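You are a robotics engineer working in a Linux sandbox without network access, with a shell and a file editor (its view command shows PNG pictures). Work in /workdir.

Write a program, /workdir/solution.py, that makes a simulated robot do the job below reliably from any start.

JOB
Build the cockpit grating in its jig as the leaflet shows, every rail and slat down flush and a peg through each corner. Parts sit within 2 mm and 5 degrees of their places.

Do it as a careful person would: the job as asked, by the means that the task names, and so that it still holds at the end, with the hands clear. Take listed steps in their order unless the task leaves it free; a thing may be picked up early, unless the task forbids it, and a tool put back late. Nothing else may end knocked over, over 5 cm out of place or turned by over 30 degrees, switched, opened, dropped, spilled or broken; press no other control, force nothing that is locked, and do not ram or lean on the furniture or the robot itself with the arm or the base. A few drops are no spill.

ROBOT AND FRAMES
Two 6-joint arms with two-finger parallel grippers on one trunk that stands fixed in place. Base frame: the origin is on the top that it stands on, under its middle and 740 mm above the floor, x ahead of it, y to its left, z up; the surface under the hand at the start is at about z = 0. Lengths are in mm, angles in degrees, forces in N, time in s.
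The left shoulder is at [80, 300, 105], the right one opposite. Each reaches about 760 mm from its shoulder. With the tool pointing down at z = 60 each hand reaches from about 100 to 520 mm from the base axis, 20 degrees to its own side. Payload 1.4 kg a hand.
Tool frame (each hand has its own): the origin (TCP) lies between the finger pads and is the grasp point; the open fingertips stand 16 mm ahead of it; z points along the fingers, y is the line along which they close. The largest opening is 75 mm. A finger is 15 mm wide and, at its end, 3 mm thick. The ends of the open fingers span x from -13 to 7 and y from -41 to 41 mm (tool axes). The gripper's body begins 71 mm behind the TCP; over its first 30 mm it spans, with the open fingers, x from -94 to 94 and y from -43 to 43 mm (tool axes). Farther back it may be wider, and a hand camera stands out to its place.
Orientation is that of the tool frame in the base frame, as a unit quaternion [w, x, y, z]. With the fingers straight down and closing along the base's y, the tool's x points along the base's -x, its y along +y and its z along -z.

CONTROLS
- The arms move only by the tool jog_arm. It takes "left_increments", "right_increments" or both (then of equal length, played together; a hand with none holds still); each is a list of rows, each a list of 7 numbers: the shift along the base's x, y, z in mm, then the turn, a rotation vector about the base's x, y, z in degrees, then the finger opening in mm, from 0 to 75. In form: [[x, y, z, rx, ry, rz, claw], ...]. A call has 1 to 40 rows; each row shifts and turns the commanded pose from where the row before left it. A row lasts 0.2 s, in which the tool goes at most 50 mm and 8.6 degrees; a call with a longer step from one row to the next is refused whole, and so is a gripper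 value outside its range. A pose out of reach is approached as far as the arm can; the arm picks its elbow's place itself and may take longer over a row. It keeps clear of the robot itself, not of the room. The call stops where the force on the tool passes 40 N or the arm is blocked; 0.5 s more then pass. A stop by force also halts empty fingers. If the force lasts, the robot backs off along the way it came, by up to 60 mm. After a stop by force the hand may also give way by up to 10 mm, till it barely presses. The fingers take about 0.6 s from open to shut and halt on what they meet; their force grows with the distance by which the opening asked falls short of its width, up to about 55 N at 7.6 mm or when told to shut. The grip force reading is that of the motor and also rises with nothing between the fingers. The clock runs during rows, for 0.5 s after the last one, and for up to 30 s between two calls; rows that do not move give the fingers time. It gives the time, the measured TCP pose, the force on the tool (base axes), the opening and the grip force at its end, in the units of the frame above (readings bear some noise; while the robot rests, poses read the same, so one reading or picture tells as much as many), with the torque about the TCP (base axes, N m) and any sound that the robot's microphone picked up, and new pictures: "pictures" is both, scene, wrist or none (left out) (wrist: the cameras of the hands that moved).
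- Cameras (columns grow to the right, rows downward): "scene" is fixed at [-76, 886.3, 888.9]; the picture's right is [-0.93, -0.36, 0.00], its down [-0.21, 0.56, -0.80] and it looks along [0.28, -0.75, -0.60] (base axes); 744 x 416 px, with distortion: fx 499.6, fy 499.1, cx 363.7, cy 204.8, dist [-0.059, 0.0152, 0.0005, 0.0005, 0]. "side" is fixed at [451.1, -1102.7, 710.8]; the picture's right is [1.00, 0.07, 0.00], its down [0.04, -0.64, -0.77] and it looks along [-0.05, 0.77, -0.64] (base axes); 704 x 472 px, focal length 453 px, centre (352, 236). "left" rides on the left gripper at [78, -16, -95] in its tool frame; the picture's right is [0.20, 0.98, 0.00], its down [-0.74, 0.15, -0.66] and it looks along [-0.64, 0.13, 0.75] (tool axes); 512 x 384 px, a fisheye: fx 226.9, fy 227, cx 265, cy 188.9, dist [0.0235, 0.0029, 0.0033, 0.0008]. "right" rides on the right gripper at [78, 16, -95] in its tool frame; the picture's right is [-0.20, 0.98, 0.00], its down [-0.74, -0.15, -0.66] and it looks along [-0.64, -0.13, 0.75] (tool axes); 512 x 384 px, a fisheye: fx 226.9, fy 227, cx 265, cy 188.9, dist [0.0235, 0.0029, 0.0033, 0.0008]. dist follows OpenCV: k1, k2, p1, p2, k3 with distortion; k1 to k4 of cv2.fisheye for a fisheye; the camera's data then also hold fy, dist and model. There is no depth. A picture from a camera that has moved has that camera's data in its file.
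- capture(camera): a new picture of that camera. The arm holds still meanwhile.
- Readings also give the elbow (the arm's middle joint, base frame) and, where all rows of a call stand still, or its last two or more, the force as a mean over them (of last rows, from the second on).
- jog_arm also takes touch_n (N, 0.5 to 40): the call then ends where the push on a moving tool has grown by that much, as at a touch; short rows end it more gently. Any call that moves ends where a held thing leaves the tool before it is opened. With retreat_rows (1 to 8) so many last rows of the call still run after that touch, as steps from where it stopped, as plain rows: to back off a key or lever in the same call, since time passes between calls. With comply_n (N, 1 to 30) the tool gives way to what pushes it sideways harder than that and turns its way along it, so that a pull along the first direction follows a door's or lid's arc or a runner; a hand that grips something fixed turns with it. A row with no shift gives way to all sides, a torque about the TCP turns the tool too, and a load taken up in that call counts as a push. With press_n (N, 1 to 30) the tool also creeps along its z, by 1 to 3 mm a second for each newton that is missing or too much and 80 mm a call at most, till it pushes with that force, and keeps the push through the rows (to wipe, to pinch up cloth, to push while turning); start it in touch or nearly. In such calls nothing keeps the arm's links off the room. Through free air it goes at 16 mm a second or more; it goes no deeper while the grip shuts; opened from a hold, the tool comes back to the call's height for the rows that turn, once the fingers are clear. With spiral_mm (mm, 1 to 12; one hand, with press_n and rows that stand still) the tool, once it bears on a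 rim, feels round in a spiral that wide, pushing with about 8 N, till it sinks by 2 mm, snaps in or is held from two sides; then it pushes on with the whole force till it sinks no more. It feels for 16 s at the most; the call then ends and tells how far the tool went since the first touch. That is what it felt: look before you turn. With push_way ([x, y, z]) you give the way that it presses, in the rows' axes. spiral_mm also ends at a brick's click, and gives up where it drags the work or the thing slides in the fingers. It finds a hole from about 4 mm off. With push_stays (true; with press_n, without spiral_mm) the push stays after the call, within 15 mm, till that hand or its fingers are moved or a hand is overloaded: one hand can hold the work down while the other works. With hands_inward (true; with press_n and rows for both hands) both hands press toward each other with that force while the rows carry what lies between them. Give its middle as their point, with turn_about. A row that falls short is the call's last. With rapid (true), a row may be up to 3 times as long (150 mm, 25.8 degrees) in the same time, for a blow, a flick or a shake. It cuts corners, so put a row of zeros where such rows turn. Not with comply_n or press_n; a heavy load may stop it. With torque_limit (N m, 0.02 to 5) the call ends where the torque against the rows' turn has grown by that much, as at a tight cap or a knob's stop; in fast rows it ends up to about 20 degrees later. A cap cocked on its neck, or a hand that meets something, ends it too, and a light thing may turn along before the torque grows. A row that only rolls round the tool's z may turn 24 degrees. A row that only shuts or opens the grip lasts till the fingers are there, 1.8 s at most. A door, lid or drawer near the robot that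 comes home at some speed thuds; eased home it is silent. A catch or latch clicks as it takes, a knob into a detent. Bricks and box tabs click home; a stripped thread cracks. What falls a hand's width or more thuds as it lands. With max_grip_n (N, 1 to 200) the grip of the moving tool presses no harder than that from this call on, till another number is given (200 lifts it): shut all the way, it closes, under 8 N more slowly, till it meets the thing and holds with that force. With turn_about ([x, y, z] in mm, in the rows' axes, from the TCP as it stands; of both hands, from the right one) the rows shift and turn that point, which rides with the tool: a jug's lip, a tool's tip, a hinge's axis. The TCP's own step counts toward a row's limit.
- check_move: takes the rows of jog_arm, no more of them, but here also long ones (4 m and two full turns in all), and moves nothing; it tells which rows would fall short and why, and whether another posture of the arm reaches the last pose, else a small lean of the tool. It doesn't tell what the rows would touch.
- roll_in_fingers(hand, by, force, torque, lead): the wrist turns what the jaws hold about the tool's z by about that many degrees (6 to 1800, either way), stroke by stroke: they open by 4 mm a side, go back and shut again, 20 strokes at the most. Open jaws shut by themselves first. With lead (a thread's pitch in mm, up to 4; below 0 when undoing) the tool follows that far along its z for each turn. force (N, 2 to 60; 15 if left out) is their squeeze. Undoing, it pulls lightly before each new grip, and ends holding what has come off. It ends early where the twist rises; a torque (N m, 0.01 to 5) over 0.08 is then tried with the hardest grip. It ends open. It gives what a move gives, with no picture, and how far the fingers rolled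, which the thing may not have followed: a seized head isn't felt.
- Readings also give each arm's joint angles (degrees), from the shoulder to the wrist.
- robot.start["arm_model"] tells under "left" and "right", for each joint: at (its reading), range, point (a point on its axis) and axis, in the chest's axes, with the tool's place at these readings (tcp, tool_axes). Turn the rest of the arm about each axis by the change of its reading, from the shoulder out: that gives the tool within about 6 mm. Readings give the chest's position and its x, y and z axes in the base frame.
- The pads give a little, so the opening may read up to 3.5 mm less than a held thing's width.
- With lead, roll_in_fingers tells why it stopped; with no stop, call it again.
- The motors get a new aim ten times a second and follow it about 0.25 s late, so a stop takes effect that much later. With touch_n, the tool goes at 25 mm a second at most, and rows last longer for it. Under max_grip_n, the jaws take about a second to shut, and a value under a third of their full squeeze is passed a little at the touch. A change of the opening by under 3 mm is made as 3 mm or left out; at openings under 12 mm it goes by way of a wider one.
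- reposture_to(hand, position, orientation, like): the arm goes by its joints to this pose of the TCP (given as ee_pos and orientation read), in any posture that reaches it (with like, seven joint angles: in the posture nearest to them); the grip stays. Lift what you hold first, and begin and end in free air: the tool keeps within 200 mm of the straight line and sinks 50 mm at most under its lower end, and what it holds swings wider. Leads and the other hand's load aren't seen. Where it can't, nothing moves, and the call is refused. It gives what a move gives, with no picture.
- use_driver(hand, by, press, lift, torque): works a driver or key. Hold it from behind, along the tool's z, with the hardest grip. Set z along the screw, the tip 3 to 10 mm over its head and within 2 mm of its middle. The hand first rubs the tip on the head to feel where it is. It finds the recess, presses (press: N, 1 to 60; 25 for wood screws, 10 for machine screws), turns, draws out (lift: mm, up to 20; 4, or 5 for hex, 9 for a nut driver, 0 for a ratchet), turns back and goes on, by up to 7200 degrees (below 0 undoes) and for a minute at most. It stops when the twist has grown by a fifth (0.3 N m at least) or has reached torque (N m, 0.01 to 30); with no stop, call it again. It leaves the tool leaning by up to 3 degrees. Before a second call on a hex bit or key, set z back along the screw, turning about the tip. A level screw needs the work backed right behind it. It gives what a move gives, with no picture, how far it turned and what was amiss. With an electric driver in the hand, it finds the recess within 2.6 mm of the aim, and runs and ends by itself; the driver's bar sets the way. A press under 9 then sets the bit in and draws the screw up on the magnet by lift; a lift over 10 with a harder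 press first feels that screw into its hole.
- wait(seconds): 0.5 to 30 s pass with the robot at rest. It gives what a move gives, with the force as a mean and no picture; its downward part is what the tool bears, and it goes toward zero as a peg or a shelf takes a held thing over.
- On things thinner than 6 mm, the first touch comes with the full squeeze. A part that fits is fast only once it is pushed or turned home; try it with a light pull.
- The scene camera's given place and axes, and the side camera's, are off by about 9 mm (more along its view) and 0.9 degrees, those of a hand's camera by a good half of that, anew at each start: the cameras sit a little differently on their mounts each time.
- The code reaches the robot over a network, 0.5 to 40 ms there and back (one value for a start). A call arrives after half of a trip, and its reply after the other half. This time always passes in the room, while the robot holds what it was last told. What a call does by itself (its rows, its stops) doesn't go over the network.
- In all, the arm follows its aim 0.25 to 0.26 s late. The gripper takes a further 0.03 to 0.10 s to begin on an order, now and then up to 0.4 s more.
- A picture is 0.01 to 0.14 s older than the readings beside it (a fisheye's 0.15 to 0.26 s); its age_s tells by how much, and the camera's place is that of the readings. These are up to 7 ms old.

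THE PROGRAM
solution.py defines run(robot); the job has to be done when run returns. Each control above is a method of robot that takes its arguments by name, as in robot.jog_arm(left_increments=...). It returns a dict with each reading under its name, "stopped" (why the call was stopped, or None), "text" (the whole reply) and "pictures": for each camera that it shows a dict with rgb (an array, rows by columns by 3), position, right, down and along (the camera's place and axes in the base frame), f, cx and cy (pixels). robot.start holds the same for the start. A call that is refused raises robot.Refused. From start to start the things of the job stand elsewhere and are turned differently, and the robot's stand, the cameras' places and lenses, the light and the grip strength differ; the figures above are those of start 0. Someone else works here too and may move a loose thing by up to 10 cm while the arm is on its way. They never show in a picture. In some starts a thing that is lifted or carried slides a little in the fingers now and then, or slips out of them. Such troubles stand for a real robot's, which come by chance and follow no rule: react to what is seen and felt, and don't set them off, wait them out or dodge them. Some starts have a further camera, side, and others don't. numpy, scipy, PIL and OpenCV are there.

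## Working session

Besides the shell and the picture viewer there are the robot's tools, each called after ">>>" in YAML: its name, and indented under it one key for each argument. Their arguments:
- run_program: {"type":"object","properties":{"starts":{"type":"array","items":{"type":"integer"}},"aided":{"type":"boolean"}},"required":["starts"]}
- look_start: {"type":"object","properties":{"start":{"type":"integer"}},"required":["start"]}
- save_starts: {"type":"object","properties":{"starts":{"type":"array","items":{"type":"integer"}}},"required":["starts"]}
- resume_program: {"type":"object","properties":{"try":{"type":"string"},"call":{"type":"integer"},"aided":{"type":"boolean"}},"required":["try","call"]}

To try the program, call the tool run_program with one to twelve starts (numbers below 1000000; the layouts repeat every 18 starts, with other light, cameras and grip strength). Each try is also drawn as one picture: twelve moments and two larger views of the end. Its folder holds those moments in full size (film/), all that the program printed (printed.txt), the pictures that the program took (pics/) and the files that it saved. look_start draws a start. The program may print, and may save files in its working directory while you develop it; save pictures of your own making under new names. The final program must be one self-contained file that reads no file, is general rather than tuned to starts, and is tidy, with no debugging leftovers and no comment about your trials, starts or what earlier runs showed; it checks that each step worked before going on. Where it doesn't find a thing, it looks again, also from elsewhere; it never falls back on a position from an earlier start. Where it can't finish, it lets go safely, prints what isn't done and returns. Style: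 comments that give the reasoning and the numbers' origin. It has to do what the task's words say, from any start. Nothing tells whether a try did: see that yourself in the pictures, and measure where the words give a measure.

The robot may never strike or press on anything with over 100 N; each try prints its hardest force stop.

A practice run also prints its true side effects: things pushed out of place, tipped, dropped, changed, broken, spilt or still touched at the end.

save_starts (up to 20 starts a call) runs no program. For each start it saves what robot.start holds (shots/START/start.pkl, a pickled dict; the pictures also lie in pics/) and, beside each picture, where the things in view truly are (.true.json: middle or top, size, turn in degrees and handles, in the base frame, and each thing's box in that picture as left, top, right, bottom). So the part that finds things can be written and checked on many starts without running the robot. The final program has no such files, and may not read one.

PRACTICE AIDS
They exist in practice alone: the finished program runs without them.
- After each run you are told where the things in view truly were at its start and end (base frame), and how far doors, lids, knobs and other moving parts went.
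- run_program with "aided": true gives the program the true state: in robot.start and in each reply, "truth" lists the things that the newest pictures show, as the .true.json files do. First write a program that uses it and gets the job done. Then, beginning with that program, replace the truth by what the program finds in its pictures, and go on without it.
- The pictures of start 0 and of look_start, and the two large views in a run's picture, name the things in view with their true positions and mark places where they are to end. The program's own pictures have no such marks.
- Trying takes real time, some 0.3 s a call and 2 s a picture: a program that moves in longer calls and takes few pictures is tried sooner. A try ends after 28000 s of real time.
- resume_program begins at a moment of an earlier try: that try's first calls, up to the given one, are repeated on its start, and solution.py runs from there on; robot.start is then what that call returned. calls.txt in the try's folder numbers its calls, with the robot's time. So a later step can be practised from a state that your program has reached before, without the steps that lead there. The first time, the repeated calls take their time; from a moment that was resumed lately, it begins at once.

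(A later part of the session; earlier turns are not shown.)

```bash
cd /workdir && cat dev/z_lap.py; cat dev/z_full.py; cat dev/drop.py; grep -n "\[:7\]" -B12 -A12 src/60_plan.py
```

```text
RESUME='034_start37/state_353.pkl'
def lean(a,z,th,side,down,rows): return (0,0,z,-th*np.sin(a),th*np.cos(a),side*np.cos(a),side*np.sin(a),-down,rows)
STR={
 'peck':lambda a:peck(a),
 'D3':lambda a:[lean(a,13.5,0,-3,0,3),lean(a,9.5,3,-1.5,1.5,3),lean(a,9,3,4,2,4),lean(a,5,1.5,2,3,3),lean(a,0,0,0,4,3)],
 'star3':lambda a:[lean(a,8.5,3,4,2,5),lean(a,5,1.5,2,3,2)],
 'star0':lambda a:[lean(a,8.5,0,4,2,5),lean(a,5,0,2,3,2)],
}
ROUNDS=6
def put_in(j,arm,place,gap,number):
    thing,seat=arm.load.thing,inverse(j.scene.jig.T)@place
    seat[2,3]+=BOARD_TOP-apply(seat,thing.box)[:,2].min();j.bring(arm,j.scene.jig.T@seat);place=j.scene.jig.T@seat;j._place=place
    steps=fitting_steps(PEG,*j.mirrors(arm,place)[0]);touch=steps[0][0]
    arm.glide(arm.raised(place@touch@inverse(arm.hold),11.3),12,within=2.5);j.look(arm)
    arm.glide(arm.raised(place@touch@inverse(arm.hold),4.3),6,within=1.3);j.run_steps(arm,place,[(touch,np.zeros(3),3),*steps])
    z=lambda:(inverse(place)@arm.tool@arm.hold)[2,3]
    def go(rows,p=None): _rs(arm,place if p is None else p,as_steps(rows))
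    def attempt(name,p,a0,n=6):
        zs=[]
        for k in range(n):
            go(STR[name](a0+k*.8*np.pi),p);zs.append(round(z()))
            if z()<4.5 or z()>15: break
        return zs
    rng=np.random.default_rng(0);names=list(STR)
    for name in ('star3','D3','peck'):
        if z()>4.5: P('first',name,attempt(name,place,0))
    for r in range(ROUNDS):
        w,a0=rng.uniform(0,6.3,2);p=place@pose(rot_x(rng.normal()*.7*DEG)@rot_y(rng.normal()*.7*DEG),np.r_[rng.normal(size=2)*1.2,0]);out=''
        for name in names:
            for k in range(8):
                if z()>4.5: attempt(names[k%len(names)],place,k)
            if z()>4.5: P('stuck for good',z());raise KeyboardInterrupt
            go([lean(w,3,0,4,0,4),lean(w,13.5,0,1,0,5),lean(w,13.5,0,-4,0,4),lean(w,10,0,-2,2,3),lean(w,5,0,-1,3,2)],p)
            out+='  %s %s'%(name,attempt(name,p,a0) if z()>4.5 else 'in')
        j.look(arm,slack=6);P('ROUND',r,out)
    raise KeyboardInterrupt
Job.put_in=put_in
exec(open('/workdir/dev/drop.py').read())
TMAX=1500
_rng=np.random.default_rng(int(time.time()*1000)%2**31+os.getpid());_left={'n':0}
def dropping(j,o,trip):
    if _rng.random()<((0.6 if abs(trip.turn[2,2])>.5 and abs((j.origin@inverse(trip.grip))[2,2])>.9 else 0) if trip.thing.kind==PEG else 0.12) and _left['n']<5:
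        _left['n']+=1;DROP['rows']=int(_rng.integers(0,9))
wrap(Job,'fetch',None,dropping)
wrap(Job,'work_in',lambda j,*a:DROP.update(rows=None))
wrap(Job,'let_go',lambda j,*a:DROP.update(rows=None))
STOP=lambda j:j.scene.jig and not j.planner.open_seats(PEG)
# ---- deliberate drops, for testing the recovery
DROP={'rows':None}
_pl=Arm.play
def play(a,aims,claw=None):
    n=DROP['rows']
    if a.load and n is not None:
        if len(aims)<=n: DROP['rows']-=len(aims)
        else:
            DROP['rows']=None;l=a.load;a.load=None;aims=list(aims)+[aims[-1]]*2
            r=a.robot.jog_arm
            def opened(**kw):
                for rows in kw.values():
                    for row in rows[-1:]: row[6]=min(75,l.width+25)
                return r(**kw)
            a.robot.jog_arm=opened
            try: _pl(a,aims[:n+2])
            finally: del a.robot.jog_arm
            _pl(a,[a.aim],l.width+25);_pl(a,[a.aim],0);a.load=l
            P('   DROPPED at',(a.tool@a.hold)[:3,3].round())
            raise Mishap('slipped out (test)')
    _pl(a,aims,claw)
Arm.play=play
def truth_near(j,kind,p):
    c=min([k for k in j.robot.truth or [] if k['name']==kind],key=lambda k:np.linalg.norm(k['centre']-p),default=None)
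    return c and (c['centre'],c['tilt'],c['foot_top_z'])
wrap(Job,'inspect',None,lambda j,o,p:P('    truth',[truth_near(j,t.kind,t.centre) for t in j.scene.things[-1:]]))
137-
138-    def table(self, room, grips, places, turns):
139-        """The cost at each place of each hand's grips, with the part taken in each of these turns."""
140-        parts = []
141-        for some in np.array_split(places, 1 + len(places) * len(turns) * len(grips.poses) // 12000):
142-            tools = some[:, None, None] @ turns[:, None] @ grips.poses
143-            widths = np.broadcast_to(grips.widths, tools.shape[:3]).ravel()
144-            parts.append([self.rate(room, hand, tools.reshape(-1, 4, 4), widths)[0].reshape(tools.shape[:3]) for hand in HANDS])
145-        return np.concatenate(parts, 1).swapaxes(0, 1) + grips.costs / 2
146-
147-    def fitting(self, room, hand, kind, places, grips):
148-        """For parts with these seats and grips, the cost of working them in with each of their MIRRORS."""
149:        offsets = np.array([[step[0] for step in fitting_steps(kind, *mirror)[:7]] for mirror in MIRRORS[kind]])
150-        tools = places[:, None, None] @ offsets @ grips[..., None, None, :, :]
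151-        calibration = self.scene.calibrations[hand]
152-        q = calibration.joints(tools)
153-        head = np.nan_to_num(room.headroom(hand, q, tools, SHAPES[kind].hi[1])).min(-1)
154-        spare = calibration.spare(q).min(-1)
155-        return np.where((head > -2) & (spare > -DEG), 2 * ramp(spare, 10 * DEG, 0) + 3 * ramp(head, 10, 0), np.inf)
156-
157-    def open_seats(self, kind):
158-        taken = [thing.seat for thing in self.scene.of_kind(kind)]
159-        return [k for k in range(len(SEATS[kind])) if k not in taken]
160-
161-    def seat_places(self, kind):
```

```bash
cd /workdir && cat src/30_vision.py
```

```text
# ---------------------------------------------------------------- fitting shapes to pictures

IS_BENCH, IS_WOOD, IS_TEAK, IS_PALE, IS_STREAK, IS_PAPER, IS_NEW = range(7)


class Lens:
    """A hand camera's fisheye."""

    def __init__(self, picture):
        self.focal = np.array([picture["f"], picture.get("fy", picture["f"])])
        self.centre = np.array([picture["cx"], picture["cy"]])
        self.series = np.r_[picture["dist"][3::-1], 1]

    def project(self, points):
        r = np.hypot(points[..., 0], points[..., 1]) + 1e-9
        t = np.arctan2(r, points[..., 2])
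        return points[..., :2] * (t * np.polyval(self.series, t * t) / r)[..., None] * self.focal + self.centre

    def rays(self, pixels):
        a = (pixels - self.centre) / self.focal
        t = r = np.hypot(a[..., 0], a[..., 1]) + 1e-9
        for _ in range(5):
            t = r / np.polyval(self.series, t * t)
        return np.concatenate([a * (np.sin(t) / r)[..., None], np.cos(t)[..., None]], -1)


def sample(image, pixels):
    pixels = pixels.astype(np.float32)
    return cv2.remap(image, pixels[..., 0], pixels[..., 1], cv2.INTER_LINEAR, borderMode=cv2.BORDER_REPLICATE)


def look_up(image, pixels):
    """As `sample`, for a list of any length."""
    padded = np.pad(pixels, ((0, 1000 - len(pixels) % 1000), (0, 0)))
    return sample(image, padded.reshape(-1, 1000, 2)).ravel()[:len(pixels)]


def tones(rgb):
    """Log brightness and two log colour ratios: steps in them don't depend on light or colour cast."""
    r, g, b = np.moveaxis(np.log(rgb + 8.0), -1, 0)
    return np.stack([(r + g + b) / 3, 1.5 * (r - g), 1.5 * (g - b)], -1)


def ramp(values, zero, one):
    return np.clip((values - zero) / (one - zero), 0, 1)


def cast(things, eye, rays):
    """For each ray the distance to what it meets, that face's place in the palette and the thing's index."""
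    depth = np.where(rays[:, 2] < -1e-6, -eye[2] / np.minimum(rays[:, 2], -1e-6), 1e5)
    colour, owner = np.zeros(len(rays), int), np.full(len(rays), -1)
    for k, thing in enumerate(things):
        R, offset = thing.T[:3, :3], thing.centre - eye
        gap = offset @ offset - thing.radius ** 2
        near = np.flatnonzero(rays @ offset > np.sqrt(gap)) if gap > 0 else np.arange(len(rays))
        if len(near):
            hit, t, normal, material = thing.shape.cast((eye - thing.T[:3, 3]) @ R, rays[near] @ R)
            hit = near[hit]
            # A thing believed to lie a little under the bench's top still covers it.
            front = t < depth[hit] + 8 * (owner[hit] < 0)
            hit, normal = hit[front], normal[front] @ R.T
            side = np.round(np.arctan2(normal[:, 1], normal[:, 0]) / (np.pi / 2)).astype(int) % 4
            face = np.where(normal[:, 2] > 0.4, 0, np.where(normal.any(1), 1 + side, 5))
            depth[hit], colour[hit], owner[hit] = t[front], material[front] * len(SHADES) + face, k
    return depth, colour, owner


def gripper_mask(lens, mount, opening, size):
    """The pixels that a hand's own fingers and body cover."""
    mask = np.zeros(size, np.uint8)

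    def cover(corners):
        corners = np.array(corners, float)
        fine = corners[:, None, None] + (corners[None, :, None] - corners[:, None, None]) * np.linspace(0, 1, 5)[:, None]
        pixels = lens.project(apply(inverse(mount), fine.reshape(-1, 3)))
        cv2.fillConvexPoly(mask, cv2.convexHull(pixels.round().astype(np.int32)), 1)

    for side, k in itertools.product((-1, 1), range(len(FINGER) - 1)):
        cover([(x, side * (opening / 2 + y), z) for z, x0, x1, t in FINGER[k:k + 2] for x in (x0, x1) for y in (0, t)])
    cover(list(itertools.product((2, -100), (-54, 54), (-58, -85))))
    cover(list(itertools.product((-10, -80), (-32, 32), (-85, -260))))
    return cv2.dilate(mask, np.ones((3, 3), np.uint8)) > 0


class Edges:
    """Points on the things' edges and, along each one's normal, the places where a picture matches it."""

    def choose(self, expected, tolerance):
        """Each point's best match near the expected shift: its shift, weight (0 to 1) and error."""
        weight = self.score * np.exp(-0.5 * ((self.shifts - expected[:, None]) / tolerance[:, None]) ** 2)
        best = np.arange(len(weight)), weight.argmax(1)
        return self.shifts[best], weight[best], self.errors[best]

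    def agreement(self, thing):
        """The share of a thing's edges that the picture confirms, and how many there were to see."""
        own = (self.owner == self.things.index(thing)) & self.telling if thing in self.things else np.zeros(0, bool)
        return (float(self.weight[own].mean()), int(own.sum())) if own.any() else (0.0, 0)


class View:
    """A hand camera's picture, the arm's readings with it, and the pose the camera is believed to have."""
    ACROSS = np.arange(-3.75, 4, 0.5)                                  # a profile's pixels across an edge
    WINDOW = np.exp(-0.5 * (np.arange(-3.5, 3.6, 0.5) / 2.2) ** 2)
    BLUR = 2.0                                                         # the cameras' blur, in half pixels
    CLOSE = 1.5                                                        # the reach of the last, finest pass

    def __init__(self, picture, calibration, q, way, opening):
        self.rgb, self.lens = picture["rgb"], Lens(picture)
        self.calibration, self.q, self.way, self.opening = calibration, q, way, opening
        self.palette, self.edges = PALETTE, None
        self.reset()

    def reset(self):
        """Take the camera's pose, and what its own hand hides, from the calibration as it stands."""
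        self.T = self.calibration.camera(self.q, self.way)
        self.hidden = gripper_mask(self.lens, self.calibration.mount(), self.opening, self.rgb.shape[:2])
        v, u = np.indices(self.hidden.shape)
        # The fisheye's picture ends in a circle of about 262 pixels.
        usable = ~self.hidden & (np.hypot(u - self.lens.centre[0], v - self.lens.centre[1]) < 258)
        usable = np.pad(usable[2:-2, 2:-2], 2).astype(np.uint8)
        self.free = cv2.distanceTransform(usable, cv2.DIST_L2, 3)

    def stuff(self):
        """For each pixel how much it looks like bench, any wood, teak, pale wood, a pale streak and paper (0 to 255).

        The fingers are neutral grey, which takes out the colour cast. Against them the two colour
        ratios sum to -0.35 on the bench, 0.5 on pale wood and 1.0 on teak, and pale wood has the
        second above the first by 0.16.
        """
        tone = tones(cv2.GaussianBlur(self.rgb.astype(np.float32), (0, 0), 0.6))
        light, a, b = np.moveaxis(tone, -1, 0)
        grey = np.median(tone[self.hidden & (light > 2.8) & (light < 4.5)], axis=0)
        warmth, yellow = a + b - grey[1] - grey[2], cv2.blur(b - a - grey[2] + grey[1], (3, 3))
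        bench, wood, teak = ramp(warmth, -0.08, -0.22), ramp(warmth, 0.03, 0.42), ramp(warmth, 0.6, 0.85)
        pale = wood * ramp(yellow, 0.05, 0.12) * (1 - teak)
        # On the jig's board, a lying peg shows only by being a tenth brighter than the pale wood round it.
        plain = cv2.erode(np.float64(wood - teak > 0.8), np.ones((3, 3))) + 1e-4
        streak = pale * ramp(light - cv2.GaussianBlur(plain * light, (0, 0), 10) / cv2.GaussianBlur(plain, (0, 0), 10), 0.02, 0.1)
        paper = (1 - bench) * ramp(warmth, 0.35, 0.2) * ramp(light - grey[0], 0.65, 0.95)
        paper = cv2.morphologyEx(paper, cv2.MORPH_CLOSE, np.ones((25, 25), np.uint8))
        return dict(enumerate((np.stack([bench, wood, teak, pale, streak, paper]) * 255).astype(np.uint8)))

    @property
    def eye(self):
        return self.T[:3, 3]

    def project(self, points):
        return self.lens.project((points - self.eye) @ self.T[:3, :3])

    def rays(self, pixels):
        return self.lens.rays(pixels) @ self.T[:3, :3].T

    def margin(self, pixels):
        """How many pixels these places lie from anything that can't be used."""
        u, v = np.moveaxis(pixels.round().astype(int), -1, 0)
        return self.free[v.clip(0, self.free.shape[0] - 1), u.clip(0, self.free.shape[1] - 1)]

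    def sight_of(self, thing):
        """How well the view can show a thing: the share of it in the picture, over its distance squared."""
        points = apply(thing.T, thing.shape.skin())
        return np.mean((self.margin(self.project(points)) > 3) * 300 ** 2 / ((points - self.eye) ** 2).sum(1))

    def agreement(self, thing):
        return self.edges.agreement(thing) if self.edges else (0.0, 0)

    def lacks(self, thing):
        """Whether a part should be plain to see here, but neither its edges nor its colour are."""
        share, count = self.agreement(thing)
        if share > 0.3 or count < (12 if thing.kind == PEG else 30) or self.sight_of(thing) < 0.6:
            return False
        points = np.random.default_rng(0).uniform(thing.shape.lo, thing.shape.hi, (600, 3))
        pixels = self.project(apply(thing.T, points[thing.shape.distance(points) < -2]))
        pixels = pixels[self.margin(pixels) > 2]
        return look_up(self.stuff[IS_WOOD if thing.kind == PEG else IS_TEAK], pixels).sum() < 0.85 * 255 * len(pixels)

    def visible_edges(self, targets, things):
        found = [[], [], [], []]
        for k, thing in enumerate(targets):
            points, tangents, setback = thing.shape.edges(apply(inverse(thing.T), self.eye))
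            R = thing.T[:3, :3]
            for column, part in zip(found, (apply(thing.T, points), tangents @ R.T, setback @ R.T, [k] * len(points))):
                column.append(part)
        points, tangents, setback, owner = map(np.concatenate, found)
        pixels, distance = self.project(points), np.linalg.norm(points - self.eye, axis=1)
        seen = self.margin(pixels) > 3
        seen[seen] = cast(things, self.eye, unit(points[seen] - self.eye))[0] > distance[seen] - 1 - 9 * (points[seen, 2] < 0)
        slopes = np.stack([self.project(points + 0.01 * e) - pixels for e in np.eye(3)], -1) / 0.01
        along = np.einsum("nij,nj->ni", slopes, tangents)
        # Edges seen end-on say nothing; of the rest one per 2.5 pixels and direction is enough.
        seen &= np.linalg.norm(along, axis=1) * distance > 0.3 * self.lens.focal[0]
        direction = np.round(np.arctan2(along[:, 1], along[:, 0]) / (np.pi / 3)) % 3
        cell = np.where(seen, np.c_[pixels // 2.5, direction].astype(int) @ [3000, 3, 1], -1)
        keep = np.unique(cell, return_index=True)[1]
        keep = keep[seen[keep]]
        e = Edges()
        e.things, e.points, e.owner, e.uv, e.along = list(targets), points[keep], owner[keep], pixels[keep], unit(along[keep])
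        e.normal = e.along[:, ::-1] * [-1, 1]
        e.slope = np.einsum("ni,nij->nj", e.normal, slopes[keep])
        e.setback = (e.slope * setback[keep]).sum(1)
        return e

    def measure(self, e, things, reach):
        """Draw the profile expected across each edge and look for it within `reach` pixels."""
        def line(steps):
            return e.uv[:, None] + e.normal[:, None] * steps[:, None]

        e.reach = reach
        e.colours = cast(things, self.eye, self.rays(line(self.ACROSS).reshape(-1, 2)))[1].reshape(len(e.uv), -1)
        pixels = line(np.arange(-3.75 - reach, 4 + reach, 0.5))
        image = self.rgb.astype(np.float32)
        profile = sum(sample(image, pixels + a * e.along[:, None]) for a in (-1.2, 0, 1.2)) / 3
        e.profile = gaussian_filter1d(profile, 1.0, axis=1, mode="nearest")
        seen = np.diff(tones(e.profile), axis=1)
        steps = np.arange(-reach, reach + 0.1, 0.5)
        usable = self.margin(line(steps)) > 2.5
        e.telling, *dull = self.compare(e, self.palette[e.colours], seen, usable)
        # A side that is seen at a slant or faces a lamp shines. That is less usual, so it counts for less.
        _, *bright = self.compare(e, (self.palette * GLOSS)[e.colours], seen, usable)
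        bright[0] *= 0.8 * e.telling[:, None]
        e.score, offset, e.errors = np.where(bright[0] > dull[0], bright, dull)
        e.shifts = steps[1:-1] + offset - e.setback[:, None]

    def compare(self, e, paint, seen, usable):
        """Which edges are distinct; and at each shift a match's score, its finer offset and its error."""
        if e.reach <= self.CLOSE:
            # Soft shadows bias a match, so once the edge is found each side takes the colour it shows.
            half, skip = len(self.ACROSS) // 2, int(2 * e.reach)
            for side in (1, -1):
                colours = e.colours[:, ::side][:, :half]
                run = np.cumprod(colours == colours[:, :1], axis=1) > 0
                shown = e.profile[:, ::side][:, skip + 1:skip + 3].mean(1, keepdims=True)
                np.copyto(paint[:, ::side][:, :half], shown, where=(run & run[:, 5:6])[..., None])
        drawn = np.diff(tones(gaussian_filter1d(paint, self.BLUR, axis=1, mode="nearest")), axis=1)
        if e.reach > self.CLOSE:
            # Where the colour changes, that is a surer sign than the brightness.
            trust = np.ones((len(drawn), 1, 3))
            trust[:, 0, 0] = 1 - 0.7 * ramp((drawn[..., 1:] ** 2).sum(2) @ self.WINDOW, 0.002, 0.02)
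            drawn, seen = drawn * trust, seen * trust

        size = len(self.WINDOW)
        product = np.einsum("nscu,nuc->ns", sliding_window_view(seen, size, axis=1), drawn * self.WINDOW[:, None])
        seen_power = sliding_window_view((seen * seen).sum(2), size, axis=1) @ self.WINDOW
        drawn_power = ((drawn * drawn).sum(2) @ self.WINDOW + 1e-9)[:, None]
        # 4e-4 is the power that grain alone gives a profile.
        likeness = usable * product / np.sqrt(drawn_power * (seen_power + 4e-4))
        telling = drawn_power[:, 0] > 1e-3
        a, b, c = likeness[:, :-2], likeness[:, 1:-1], likeness[:, 2:]
        peak = (b >= a) & (b > c) & (b > 0.5) & telling[:, None]
        gain = np.maximum(product / drawn_power, 1e-3)[:, 1:-1]
        score = peak * np.clip((b - 0.45) / 0.45, 0, 1) * np.minimum(1, np.minimum(1.7 * gain, 2.5 / gain))
        errors = np.sqrt(0.3 ** 2 + 5e-4 / np.minimum(drawn_power, seen_power[:, 1:-1] + 1e-6))
        return telling, score, peak * 0.25 * (a - c) / np.minimum(a - 2 * b + c, -1e-6), errors

    def learn_colours(self, e, shifts):
        """Fit the palette to the matched profiles, since the faces' shades depend on the light."""
        good = np.flatnonzero(e.weight > 0.3)
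        if len(good) < 20:
            return
        first = np.round((shifts + e.setback + e.reach)[good] * 2).astype(int).clip(0, int(4 * e.reach))
        seen = e.profile[good[:, None], first[:, None] + np.arange(len(self.ACROSS))][:, 2:-2].reshape(-1, 3)
        mix = gaussian_filter1d(np.eye(len(PALETTE), dtype=np.float32)[e.colours[good]], self.BLUR, axis=1, mode="nearest")
        mix = mix[:, 2:-2].reshape(-1, len(PALETTE))
        usual = PALETTE * seen.mean(0) / (mix @ PALETTE).mean(0)
        self.palette = np.maximum(np.linalg.solve(mix.T @ mix + 8 * np.eye(len(usual)), mix.T @ seen + 8 * usual), 5)

    def best_fit(self, targets, covariance, things, riders=(), tries=1):
        """Fit from the believed poses and from others that are likely too, and keep the best."""
        items = [self, *targets]
        before, fits = [item.T for item in items], []
        draws = np.random.default_rng(0).normal(size=(tries, len(covariance))) @ np.linalg.cholesky(covariance).T
        draws[:2] = 0
        for k, start in enumerate(draws):
            edges = self.fit(targets, covariance, things, riders, start, 1.2 if k else 2.5)
            if edges:
                fits.append((edges.support, edges, [item.T for item in items]))
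            for item, T in zip(items, before):
                item.T = T
        _, edges, after = max(fits, key=lambda fit: fit[0], default=(0, None, before))
        for item, T in zip(items, after):
            item.T = T
        return edges

    def fit(self, targets, covariance, things, riders, start, deviations):
        """Move the camera and the targets till their edges match the picture.

        `covariance` is that of the twists of camera and targets, in this order; the edges are
        sought within so many of its deviations at first. Riders move along with the camera.
        Returns the edges, with the twists and their new covariance, or None if nothing is in view.
        """
        def advance(twists):
            middles = [self.eye] + [thing.centre for thing in targets]
            moves = [motion(twist, middle) for twist, middle in zip(twists.reshape(-1, 6), middles)]
            for item, move in zip([self, *targets], moves):
                item.T = (moves[0] @ move if item in riders else move) @ item.T

        prior = np.linalg.inv(covariance)
        total, reach = start.copy(), None
        advance(start)
        while reach != self.CLOSE:
            e = self.visible_edges(targets, things)
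            if len(e.points) < 4:
                return None
            J = np.zeros((len(e.points), len(prior)))
            J[:, :6] = -np.c_[np.cross(e.points - self.eye, e.slope), e.slope]
            for k, thing in enumerate(targets):
                own = e.owner == k
                J[own, 6 * k + 6:6 * k + 12] = np.c_[np.cross(e.points[own] - thing.centre, e.slope[own]), e.slope[own]]
                if thing in riders:
                    J[own, :6] = 0
            if reach is None:
                variance = ((J @ covariance) * J).sum(1)
                counts = np.bincount(e.owner, minlength=len(targets))
                far = np.clip(deviations * np.sqrt(np.bincount(e.owner, variance, len(targets)) / (counts + 1)), 4, 28)
                reach = np.ceil(far.max())
            else:
                reach = max(np.floor(0.6 * reach), 2.5) if reach > 2.5 else self.CLOSE
            self.measure(e, things, reach)
            step, limit = np.zeros(len(prior)), np.minimum(reach, far[e.owner])
            for tolerance in np.geomspace(np.maximum(0.6 * limit, 1), np.maximum(0.15 * limit, 0.8), 7):
                shifts, e.weight, errors = e.choose(J @ step, tolerance)
                # Neighbouring points err alike, so six of them count as one.
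                weights = e.weight / (errors ** 2 + (0.25 * tolerance) ** 2) / 6
                information = (J.T * weights) @ J + prior
                step = np.linalg.solve(information, J.T @ (weights * shifts) - prior @ total)
            total += step
            advance(step)
            if reach > self.CLOSE:
                edges = e
                if reach <= 5:
                    self.learn_colours(e, shifts)
        edges.twists, edges.covariance = total, np.linalg.inv(information)
        edges.support = (edges.weight[edges.telling] - 0.3).sum() - total @ prior @ total / 2
        return edges


def find_fingertips(pictures, lens, mount, opening):
    """The pixels of both fingertips, or None.

    The fingers are dark and stay put in the picture, so the brightest of several
    pictures shows them as two clean wedges.
    """
    bright = np.max([cv2.GaussianBlur(rgb.max(2).astype(np.float32), (0, 0), 0.6) for rgb in pictures], axis=0)
    ahead, aside = np.meshgrid(np.arange(-34, 34, 0.25), np.arange(-30, 30, 0.25), indexing="ij")
    tips = []
    for side in (-1, 1):
        points = (np.array([FINGER_APEX, FINGER_APEX + [0, 1.8, -16]]) + [0, opening / 2, 0]) * [1, side, 1]
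        tip, root = lens.project(apply(inverse(mount), points))
        axis = unit(tip - root)
        pixels = tip + ahead[..., None] * axis + aside[..., None] * axis[::-1] * [-1, 1]
        patch = sample(bright, pixels)
        dark, light = np.percentile(patch[:20], 12), np.percentile(patch[-100:], 30)
        labels = cv2.connectedComponents((patch < (dark + light) / 2).astype(np.uint8))[1]
        if light < 1.4 * dark or not labels[:8].any():
            return None
        wedge = labels == np.bincount(labels[:8][labels[:8] > 0]).argmax()
        end = np.flatnonzero(wedge.any(1))[-1]
        # A fingertip is under 12 pixels wide.
        if not 10 < end < len(wedge) - 8 or wedge[end - 8].sum() > 48:
            return None
        tips.append(pixels[end - 8:end - 3][wedge[end - 8:end - 3]].mean(0) + 1.5 * axis)
    return np.array(tips)
```

```bash
cd /workdir && cat src/40_scene.py; cat dev/t56.py; cat dev/t54.py; cat dev/rl.py
```

```text
# ---------------------------------------------------------------- what is believed about the bench

class Load:
    """A part in a hand: its pose in the frame of the hand's camera, and that pose's covariance."""

    def __init__(self, thing, mount, hold, width):
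        self.thing, self.grasp, self.width = thing, inverse(mount) @ hold, width
        # A long rail weighs 1.3 N, by how far it pulls the arm down.
        self.weight = 6.8e-6 * np.prod(thing.shape.hi - thing.shape.lo)
        self.doubt = np.diag(spread(1.0, 0.8) ** 2)
        # Between flat pads it can pivot, and slide two ways.
        moves = [inverse(mount) @ motion(twist, TIP) @ hold for twist in np.diag(spread([0, 7, 0], [6, 0, 3]))]
        slides = np.array([twist_between(self.grasp, T, apply(self.grasp, thing.middle)) for T in moves])
        self.slide = slides.T @ slides

    def enter(self, view, doubt):
        """Put the part where the view should show it, and give this covariance in the base's axes."""
        self.thing.T = view.T @ self.grasp
        turn = np.kron(np.eye(2), view.T[:3, :3])
        return turn @ doubt @ turn.T

    def learn(self, view, covariance):
        turn = np.kron(np.eye(2), view.T[:3, :3])
        self.grasp, self.doubt = inverse(view.T) @ self.thing.T, turn.T @ covariance @ turn

    def follow_slide(self, view, things):
        """Take it that the part has slid in the fingers if that explains the picture clearly better."""
        def fit(doubt, tries):
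            covariance = block_diag(1e-12 * np.eye(6), self.enter(view, doubt))
            return view.best_fit([self.thing], covariance, [*things, self.thing], [self.thing], tries)

        self.doubt = self.doubt + np.diag(spread(0.1, 0.1) ** 2)
        still = fit(self.doubt, 1)
        if not still or still.agreement(self.thing)[0] < 0.7:
            slid = fit(self.doubt + self.slide, 6)
            if slid and slid.agreement(self.thing)[0] > 0.6 and slid.support > 1.5 * max(still.support if still else 0, 0) + 4:
                self.learn(view, 4 * slid.covariance[6:, 6:])


class Scene:
    """One Kalman filter over both arms' calibrations and the poses of all things at rest."""
    # What the calibration leaves unexplained in a camera's pose, anew in each picture.
    JITTER = spread(0.12, 0.4)

    def __init__(self):
        self.calibrations = {hand: Calibration(hand) for hand in HANDS}
        self.things, self.bench = [], None
        self.P = np.diag(np.tile(Calibration.SPREAD, len(HANDS)) ** 2)

    def span(self, item):
        """Where a hand's or a thing's unknowns stand in the state."""
        size = len(Calibration.SPREAD)
        if item in HANDS:
            return np.arange(size) + size * HANDS.index(item)
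        return np.arange(6) + size * len(HANDS) + 6 * self.things.index(item)

    def add(self, thing, doubt):
        self.things.append(thing)
        self.P = np.pad(self.P, (0, 6))
        self.loosen(thing, doubt)
        return thing

    def remove(self, thing):
        self.P = np.delete(np.delete(self.P, self.span(thing), 0), self.span(thing), 1)
        self.things.remove(thing)

    def loosen(self, thing, doubt):
        """Allow that the thing has moved by about this much."""
        self.P[self.span(thing), self.span(thing)] += doubt ** 2

    def tie(self, thing, anchor, doubt):
        """Take it that the thing is where it is believed to be, relative to another, within this much."""
        ride = np.eye(len(self.P))
        lever = np.block([[np.eye(3), np.zeros((3, 3))], [np.cross(np.eye(3), thing.centre - anchor.centre).T, np.eye(3)]])
        ride[self.span(thing)] = lever @ ride[self.span(anchor)]
        self.P = ride @ self.P @ ride.T
        self.loosen(thing, doubt)

    def of_kind(self, *kinds):
        return [thing for thing in self.things if thing.kind in kinds]

    @property
    def jig(self):
        return next(iter(self.of_kind(JIG)), None)

    def on_jig(self, thing):
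        """Whether some of a thing lies within the jig's outline and above its board."""
        x, y, z = apply(inverse(self.jig.T) @ thing.T, thing.shape.skin()).T
        half = self.jig.shape.hi - 8
        return bool(((abs(x) < half[0]) & (abs(y) < half[1]) & (z > BOARD_TOP)).any())

    def in_the_way(self, thing):
        return self.on_jig(thing) or thing.kind in BARS and np.sort(thing.corners[:, 2])[3] > 8

    def absent(self, kind):
        return KIT[kind] - len(self.of_kind(kind))

    def step(self, change):
        for hand, calibration in self.calibrations.items():
            calibration.values += change[self.span(hand)]
        for thing in self.things:
            thing.T = motion(change[self.span(thing)], thing.centre) @ thing.T

    def measure(self, H, miss, noise):
        """The plain Kalman update for H @ state = miss."""
        gain = np.linalg.solve(H @ self.P @ H.T + np.diag(noise ** 2), H @ self.P).T
        self.step(gain @ miss)
        self.P -= gain @ H @ self.P
        self.P = (self.P + self.P.T) / 2

    def learn_mount(self, hand, lens, tips, opening):
        """The fingertips' pixels tie the camera to the fingers."""
        calibration = self.calibrations[hand]
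        points = (FINGER_APEX + [0, opening / 2, 0]) * [[1, -1, 1], [1, 1, 1]]

        def pixels(values):
            return lens.project(apply(inverse(calibration.mount(values)), points)).ravel()

        H = np.zeros((4, len(self.P)))
        steps = Calibration.SPREAD * 1e-3
        H[:, self.span(hand)] = np.array([pixels(calibration.values + step) - pixels(calibration.values)
                                          for step in np.diag(steps)]).T / steps
        self.measure(H, tips.ravel() - pixels(calibration.values), np.full(4, 0.7))

    def slopes(self, view, targets):
        """How the twists of the view's camera and of the targets follow from the state."""
        H = np.zeros((6 + 6 * len(targets), len(self.P)))
        H[:6, self.span(view.calibration.hand)] = view.calibration.camera_slopes(view.q, view.way)
        for k, thing in enumerate(targets):
            H[np.arange(6) + 6 * k + 6, self.span(thing)] = 1
        return H

    def place_roughly(self, view, thing, T, noise):
        """Learn that the view, with its pose as it stands, shows the thing about at T."""
        H = self.slopes(view, [thing])
        carried = np.r_[H[:3], H[3:6] + np.cross(H[:3].T, thing.centre - view.eye).T]
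        self.measure(H[6:] - carried, twist_between(thing.T, T, thing.centre), noise)

    def observe(self, view, load=None, tries=1, slack=1.0):
        """Fit a view, the load of its hand included, and learn from it if it bears the belief out."""
        view.reset()
        # The test for a slide takes the camera's pose as given.
        if load and slack == 1:
            load.follow_slide(view, self.things)
        targets = [thing for thing in self.things if view.sight_of(thing) > 0.02]
        riders = [load.thing] if load else []
        H = self.slopes(view, targets)
        prior = H @ self.P @ H.T
        prior[:6, :6] += np.diag((slack * self.JITTER) ** 2)
        n, joint = len(prior), prior
        if load:
            joint = block_diag(prior, load.enter(view, load.doubt))
        before = [thing.T for thing in targets]
        view.edges = view.best_fit(targets + riders, joint, self.things + riders, riders, tries) if len(joint) > 6 else None
        for thing, T in zip(targets, before):
            thing.T = T
        if view.edges and view.edges.support > 0:
            gain = np.linalg.solve(prior, H @ self.P).T
            self.step(gain @ view.edges.twists[:n])
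            self.P -= gain @ (prior - view.edges.covariance[:n, :n]) @ gain.T
            self.P = (self.P + self.P.T) / 2
            if load:
                load.learn(view, view.edges.covariance[n:, n:])
            return True
        return False
exec(open('/workdir/dev/t55.py').read())
LOG=[];_c=confirm
def confirm(scene,views,thing,doubt):
    s=_c(scene,views,thing,doubt);LOG.append('%s(%d,%d)%.2f'%('S' if thing.T[2,2]>.7 else 'L',*thing.centre[:2],s));return s
KIT[PEG]=9
for c in CASES:
    s,vs=case(c);LOG.clear();t=time.time();n=len(s.things);find_parts(s,vs)
    print(c['run'][-1],c['ns'][0],c['truth'][0][0][:2],'%ds'%(time.time()-t),' '.join(LOG[:9]),len(LOG),'added',len(s.things)-n,flush=True)
"""test set of lying pegs"""
exec(open('/workdir/dev/rl.py').read())
import re
cases=[]
for run in ['030_start%d'%r for r in range(4)]+[f[14:] for f in sorted(glob.glob('/workdir/runs/034_*'))]:
    L=open('/workdir/runs/%s/out.txt'%run).read().split('\n');alln=looks(run)
    for i,l in enumerate(L):
        if 'DROPPED' in l and 'LOST cp' in ''.join(L[i:i+4]):
            k=next(k for k in range(i,len(L)) if 'INSPECT' in L[k]);ns=[]
            for m in L[k+1:]:
                if not m.strip().startswith('look'): 
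                    if 'LOST' in m: continue
                    break
                ns.append(int(m.split()[1]))
            truth=[]
            for n in [n for n in alln if n>ns[0]][:len(ns)]: truth+=[(t['centre'],t['tilt']) for t in pickle.load(open('/workdir/runs/%s/look_%d.pkl'%(run,n),'rb'))['truth'] if t['name']==PEG and 20<t['tilt']<160]
            j,d=job('/workdir/runs/%s/look_%d.pkl'%(run,ns[-1]));s=j.scene;views=[]
            for n in ns:
                jj,dd,a,v=replay(run,n);v=View(picture(run,n,a.hand),s.calibrations[a.hand],a.q,a.way,a.opening);s.observe(v,tries=2);views.append(v)
            M=to_true(j,d['truth']);tr=[(apply(inverse(M),np.array(c)).round() if M is not None else c,t) for c,t in truth[-1:]]
            print(run,ns,l.strip(),tr,'absent',s.absent(PEG),flush=True)
            cases.append(dict(run=run,ns=ns,truth=tr,P=s.P,bench=s.bench,things=[(t.kind,t.T,t.seat) for t in s.things],cal={h:c.values for h,c in s.calibrations.items()},
                views=[(picture(run,n,v.calibration.hand),v.calibration.hand,v.q,v.way,v.opening,v.T,v.palette) for n,v in zip(ns,views)]))
pickle.dump(cases,open('/workdir/dev/lying.pkl','wb'))
"""replay of logged looks"""
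exec(open('/workdir/dev/lib.py').read())
import types,os
_t=open('/workdir/dev/trace.py').read()
exec(_t[_t.index('def show'):_t.index('class Counter')]);exec(_t[_t.index('def thaw'):_t.index('def wrap')])
START=pickle.load(open('/workdir/shots/0/start.pkl','rb'))
def job(path):
    d=pickle.load(open(path,'rb'));d['P']=d['P'].astype(float)
    j=Job(types.SimpleNamespace(start=START));thaw(j,d);return j,d
def looks(run): return sorted(int(f.split('_')[-1][:-4]) for f in glob.glob('/workdir/runs/%s/look_*.pkl'%run))
def picture(run,n,hand):
    caps=[int(l.split()[0]) for l in open('/workdir/runs/%s/calls.txt'%run) if 'capture' in l]
    fs=sorted([f[:-5] for f in glob.glob('/workdir/runs/%s/pics/*.json'%run) if '/000_' not in f],key=lambda f:int(f.split('/')[-1].split('_')[0]))
    assert len(fs)==len(caps),(len(fs),len(caps));f=fs[caps.index(n)];assert hand in f
    p=json.load(open(f+'.json'));p['rgb']=cv2.imread(f+'.png')[:,:,::-1].copy();return p
def replay(run,n):
    j,d=job('/workdir/runs/%s/look_%d.pkl'%(run,n));a=j.arms[d['hand']]
    return j,d,a,View(picture(run,n,a.hand),a.calibration,a.q,a.way,a.opening)
def to_true(j,truth):
    """rigid map from my frame to the true one"""
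    A,B=[],[]
    for t in j.scene.of_kind(*SEATS):
        k=min([k for k in truth if k['name']==t.kind],key=lambda k:np.linalg.norm(k['centre']-t.centre),default=None)
        if k and np.linalg.norm((k['centre']-t.centre))<17: A.append(t.centre[:2]);B.append(k['centre'][:2])
    if len(A)<3: return None
    A,B=np.array(A),np.array(B);a,b=A-A.mean(0),B-B.mean(0)
    th=np.arctan2((a[:,0]*b[:,1]-a[:,1]*b[:,0]).sum(),(a*b).sum());R=rot_z(th)
    return pose(R,np.r_[B.mean(0),0]-R@np.r_[A.mean(0),0])
```

```bash
cd /workdir && cat src/55_room.py
```

```text
# ---------------------------------------------------------------- keeping clear of things

def finger_outline(heights):
    """Points round a finger at these values of the tool's z, with y = 0 on the pad; the inner ones come first."""
    x0, x1, thickness = (np.interp(heights, FINGER[::-1, 0], column) for column in FINGER[::-1, 1:].T)
    return np.concatenate([np.c_[x, thickness * outer, heights] for outer in (0, 1) for x in (x0, x1)])


def on_both_fingers(points, half_opening):
    points = points + np.multiply.outer(half_opening, [0, 1, 0])[..., None, :]
    return np.concatenate([points, points * [1, -1, 1]], -2)


FINGER_END = finger_outline(np.array([19.5, 16, 12, 6, 0, -7, -14, -22]))
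FINGER_ROOT = finger_outline(np.array([-32, -44, -56]))
# The edges of the gripper's body, and the camera's housing, a ball of 17 mm.
HAND_BODY = np.array([(x, y, z) for z, count in ((-62, 8), (-82, 3), (-101, 4))
                      for x in np.linspace(-98, 5, count) for y in np.linspace(-46, 46, count) if x in (-98, 5) or abs(y) == 46])
CAMERA_BALL = np.r_[17 * np.eye(3), -17 * np.eye(3), [[12, 0, 12], [-40, 0, 10]]] + [0, 0, -5]
# Balls of 40 mm along the forearm and the wrist: the link, and the place in it.
ARM_BALLS = ((2, (120, 0, 60)), (2, (180, 0, 60)), (3, (0, 0, 0)), (4, (0, 0, 0)), (5, (0, 0, -50)))
TALL = 1000


def base_gap(hand, points):
    """How far each set of points keeps out of the space round an arm's base that the robot may refuse to enter."""
    x, y, z = np.moveaxis(np.abs(points - ARM_BASE[hand] * [1, 1, 0]), -1, 0)
    return np.minimum(np.hypot(x, y) - 82, np.max([x - 50, y - 138, z - 60], axis=0)).min(-1)


class Room:
    """What the hands must keep clear of: the leaflet, a fine height map for the fingers' ends, a generous one for the rest."""
    FINE, COARSE = Chart(1.5), Chart(4.0)

    def __init__(self, scene, *without):
        self.calibrations, self.leaflets, blocks = scene.calibrations, [], []
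        for thing in scene.things:
            if thing.kind == JIG:
                blocks += [apply(thing.T, box_corners(lo, hi)) for lo, hi in zip(thing.shape.los, thing.shape.his)]
            elif thing.kind == LEAFLET:
                self.leaflets.append(inverse(thing.T))
            elif thing not in without:
                blocks += self.bar_blocks(thing)
        ring = Dowel.ring(np.arange(16) * np.pi / 8)
        blocks.append(ring * 55 + [0, 0, TALL])                                 # the post between the arms
        for base in ARM_BASE.values():
            blocks += [base * [1, 1, 0] + ring * 62 + [0, 0, TALL], base * [1, 1, 0] + box_corners([-35, -100, 0], [35, 100, 10])]
        # Other benches with things on them adjoin this one, and a wall runs behind it.
        wall = scene.bench[:, 0].max() + 25
        blocks.append(box_corners([wall, Chart.LOW[1], 0], [*Chart.HIGH, TALL]))
        self.fine, self.coarse = (self.draw(chart, blocks, scene.bench, margin)
                                  for chart, margin in ((self.FINE, 1.5), (self.COARSE, 12)))

    @staticmethod
    def bar_blocks(thing):
        """An upright part as it is, laps and all; any other as its box."""
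        if thing.kind in (LONG_RAIL, SHORT_RAIL) and thing.T[2, 2] > 0.9:
            return [apply(thing.T, box_corners(lo, hi)) for lo, hi in zip(thing.shape.los, thing.shape.his)]
        return [apply(thing.T, thing.shape.skin())] if thing.kind == PEG else [thing.corners]

    @staticmethod
    def draw(chart, blocks, bench, margin):
        heights = chart.grow(chart.outline(bench), 16) * np.float32(-50) + 50
        for block in sorted(blocks, key=lambda block: block[:, 2].max()):
            chart.fill(heights, block, block[:, 2].max())
        return chart.grow(heights, margin)

    def leaflet_gap(self, points):
        """The distance from the card and all that is behind it, less the 5 mm by which its place may be in doubt."""
        gaps = np.full(points.shape[:-2], np.inf)
        for T in self.leaflets:
            x, y, z = np.moveaxis(apply(T, points), -1, 0)
            out = np.array([-x, np.abs(y), z]).T - SHAPES[LEAFLET].hi * [0, 1, 1]
            gaps = (np.linalg.norm(np.maximum(out, 0), axis=-1) + np.minimum(out.max(-1), 0)).T.min(-1) - 5
        return gaps

    def clear(self, points, fine=False, floor=0.0):
        """The least height of each set of points over what lies under them, or its distance from the leaflet."""
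        ground = self.fine[self.FINE.index(points)] if fine else self.coarse[self.COARSE.index(points)]
        return np.minimum((points[..., 2] - np.maximum(ground, floor)).min(-1), self.leaflet_gap(points) + 2.5 * fine)

    def hand_points(self, hand, tools, half_opening):
        body = np.r_[HAND_BODY, CAMERA_BALL + self.calibrations[hand].nominal[:3, 3]]
        return np.concatenate([apply(tools, body), apply(tools, on_both_fingers(FINGER_ROOT, half_opening))], -2)

    def headroom(self, hand, q, tools, half_opening, floor=0.0):
        """The clearance of all of the arm but the fingers' ends."""
        frames = links(hand, q)
        balls = np.stack([apply(frames[link], place) for link, place in ARM_BALLS], -2)
        rims = np.concatenate([balls + step for step in ([30, 0, -40], [-30, 0, -40], [0, 30, -40], [0, -30, -40])], -2)
        # The arm doesn't stand in its own way.
        rims[..., 2] += 2 * TALL * (np.linalg.norm((rims - ARM_BASE[hand])[..., :2], axis=-1) < 80)
        points = np.concatenate([self.hand_points(hand, tools, half_opening), rims], -2)
        return np.minimum(self.clear(points, floor=floor), self.leaflet_gap(balls) - 38)

    def rate(self, hand, tools, widths):
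        """The cost of gripping or letting go at these tool poses, infinite if impossible, and the gap for each finger."""
        calibration = self.calibrations[hand]
        costs, gaps = np.full(len(tools), np.inf), np.zeros(len(tools))
        # Leant by over 70 degrees, the hand would lie on the bench.
        at = np.flatnonzero(tools[:, 2, 2] < -0.35)
        at = at[joint_room(solve_joints(hand, tools[at])) > -8 * DEG]
        q = calibration.joints(tools[at])
        spare = calibration.spare(q)
        at, q, spare = (values[spare > 2 * DEG] for values in (at, q, spare))
        tools, half = tools[at], np.broadcast_to(widths, len(costs))[at] / 2
        head = self.headroom(hand, q, tools, half + 6)
        cost = np.where(head > 2, 1.5 * ramp(spare, 16 * DEG, 2 * DEG) ** 2 + ramp(head, 16, 2), np.inf)
        cost += 4 * ramp(base_gap(hand, self.hand_points(hand, tools, half + 6)), 5, -15)
        # With the elbow nearly straight the hand ends up to 5 mm off its aim.
        cost += 1.5 * ramp(q[:, 2], -35 * DEG, -60 * DEG) ** 2
        # Room beside a finger and along it, the gap that this allows, and what less room would cost.
        free = self.clear(apply(tools, on_both_fingers(FINGER_END, half)), fine=True) > 1
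        outer = FINGER_END[len(FINGER_END) // 2:]
        lengthwise = np.repeat([-1, 1], len(outer) // 2)[:, None] * [1, 0, 0]
        for beside, along, gap, penalty in ((4.5, 0, 3.5, np.inf), (9, 1, 5.5, 1.2), (15, 3, 9.0, 0.4)):
            free &= self.clear(apply(tools, on_both_fingers(outer + along * lengthwise, half + beside)), fine=True) > 1
            cost[~free] += penalty
            gaps[at[free]] = gap
        costs[at] = cost
        return costs, gaps

    def clearance(self, arm, q, half_opening, floor=0.0):
        """The clearance of the whole arm and of its load at these joint angles."""
        tools = arm.calibration.tool(q)
        points = on_both_fingers(FINGER_END[::2], half_opening)
        if arm.load:
            lo, hi = arm.load.thing.shape.lo, arm.load.thing.shape.hi
            points = np.r_[points, apply(arm.hold, np.linspace(box_corners(lo, hi)[:4], box_corners(lo, hi)[4:], 11).reshape(-1, 3))]
        return np.min([self.headroom(arm.hand, q, tools, half_opening, floor), self.clear(apply(tools, points), floor=floor),
                       base_gap(arm.hand, self.hand_points(arm.hand, tools, half_opening)) + 18], axis=0)

    def route(self, arm, goal, half_opening, rng):
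        """Joint angles to pass on the way to a goal: the best of many ways through two points drawn toward a high posture."""
        shares = np.clip(np.sort(rng.uniform(-0.4, 1.4, (250, 2, 6)), axis=1), 0, 1)
        together = rng.random(len(shares)) < 0.6
        shares[together] = shares[together][..., :1]
        vias = arm.q + shares * (goal - arm.q)
        high = np.c_[rng.uniform(-20, 25, len(vias)), rng.uniform(-15, 20, len(vias)), rng.uniform(-30, -5, len(vias))] * DEG
        pull = rng.random((len(vias), 1, 1)) ** 2 * rng.uniform(0.5, 1, (len(vias), 2, 1))
        vias[..., 1:4] += pull * (high[:, None] - vias[..., 1:4])
        ways = np.concatenate([np.broadcast_to(arm.q, (len(vias), 1, 6)), vias, np.broadcast_to(goal, (len(vias), 1, 6))], 1)
        q = np.concatenate([np.linspace(ways[:, k], ways[:, k + 1], 14, axis=1) for k in range(3)], 1)
        # Someone may have stood a peg anywhere. The ends of the way are given, so no more room than theirs is asked.
        clear = self.clearance(arm, q, half_opening, floor=PEG_LENGTH)
        tips = apply(arm.calibration.tool(q), TIP)
        steps = np.linalg.norm(np.diff(tips, axis=1), axis=2) + 60 * np.abs(np.diff(q, axis=1)).max(2)
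        gone = np.pad(np.cumsum(steps, axis=1), ((0, 0), (1, 0)))
        wanted = np.minimum(np.minimum(clear[:, :1] + 0.1 * gone, clear[:, -1:] + 0.1 * (gone[:, -1:] - gone)), 24)
        lack = (wanted - clear).max(1)
        # A load is carried low, so that it wouldn't fall far.
        best = np.argmin(40 * np.maximum(lack, 0) + gone[:, -1] + 3 * bool(arm.load) * tips[..., 2].mean(1))
        if lack[best] > 18:
            raise Mishap("no free way")
        return ways[best, 1:]
```

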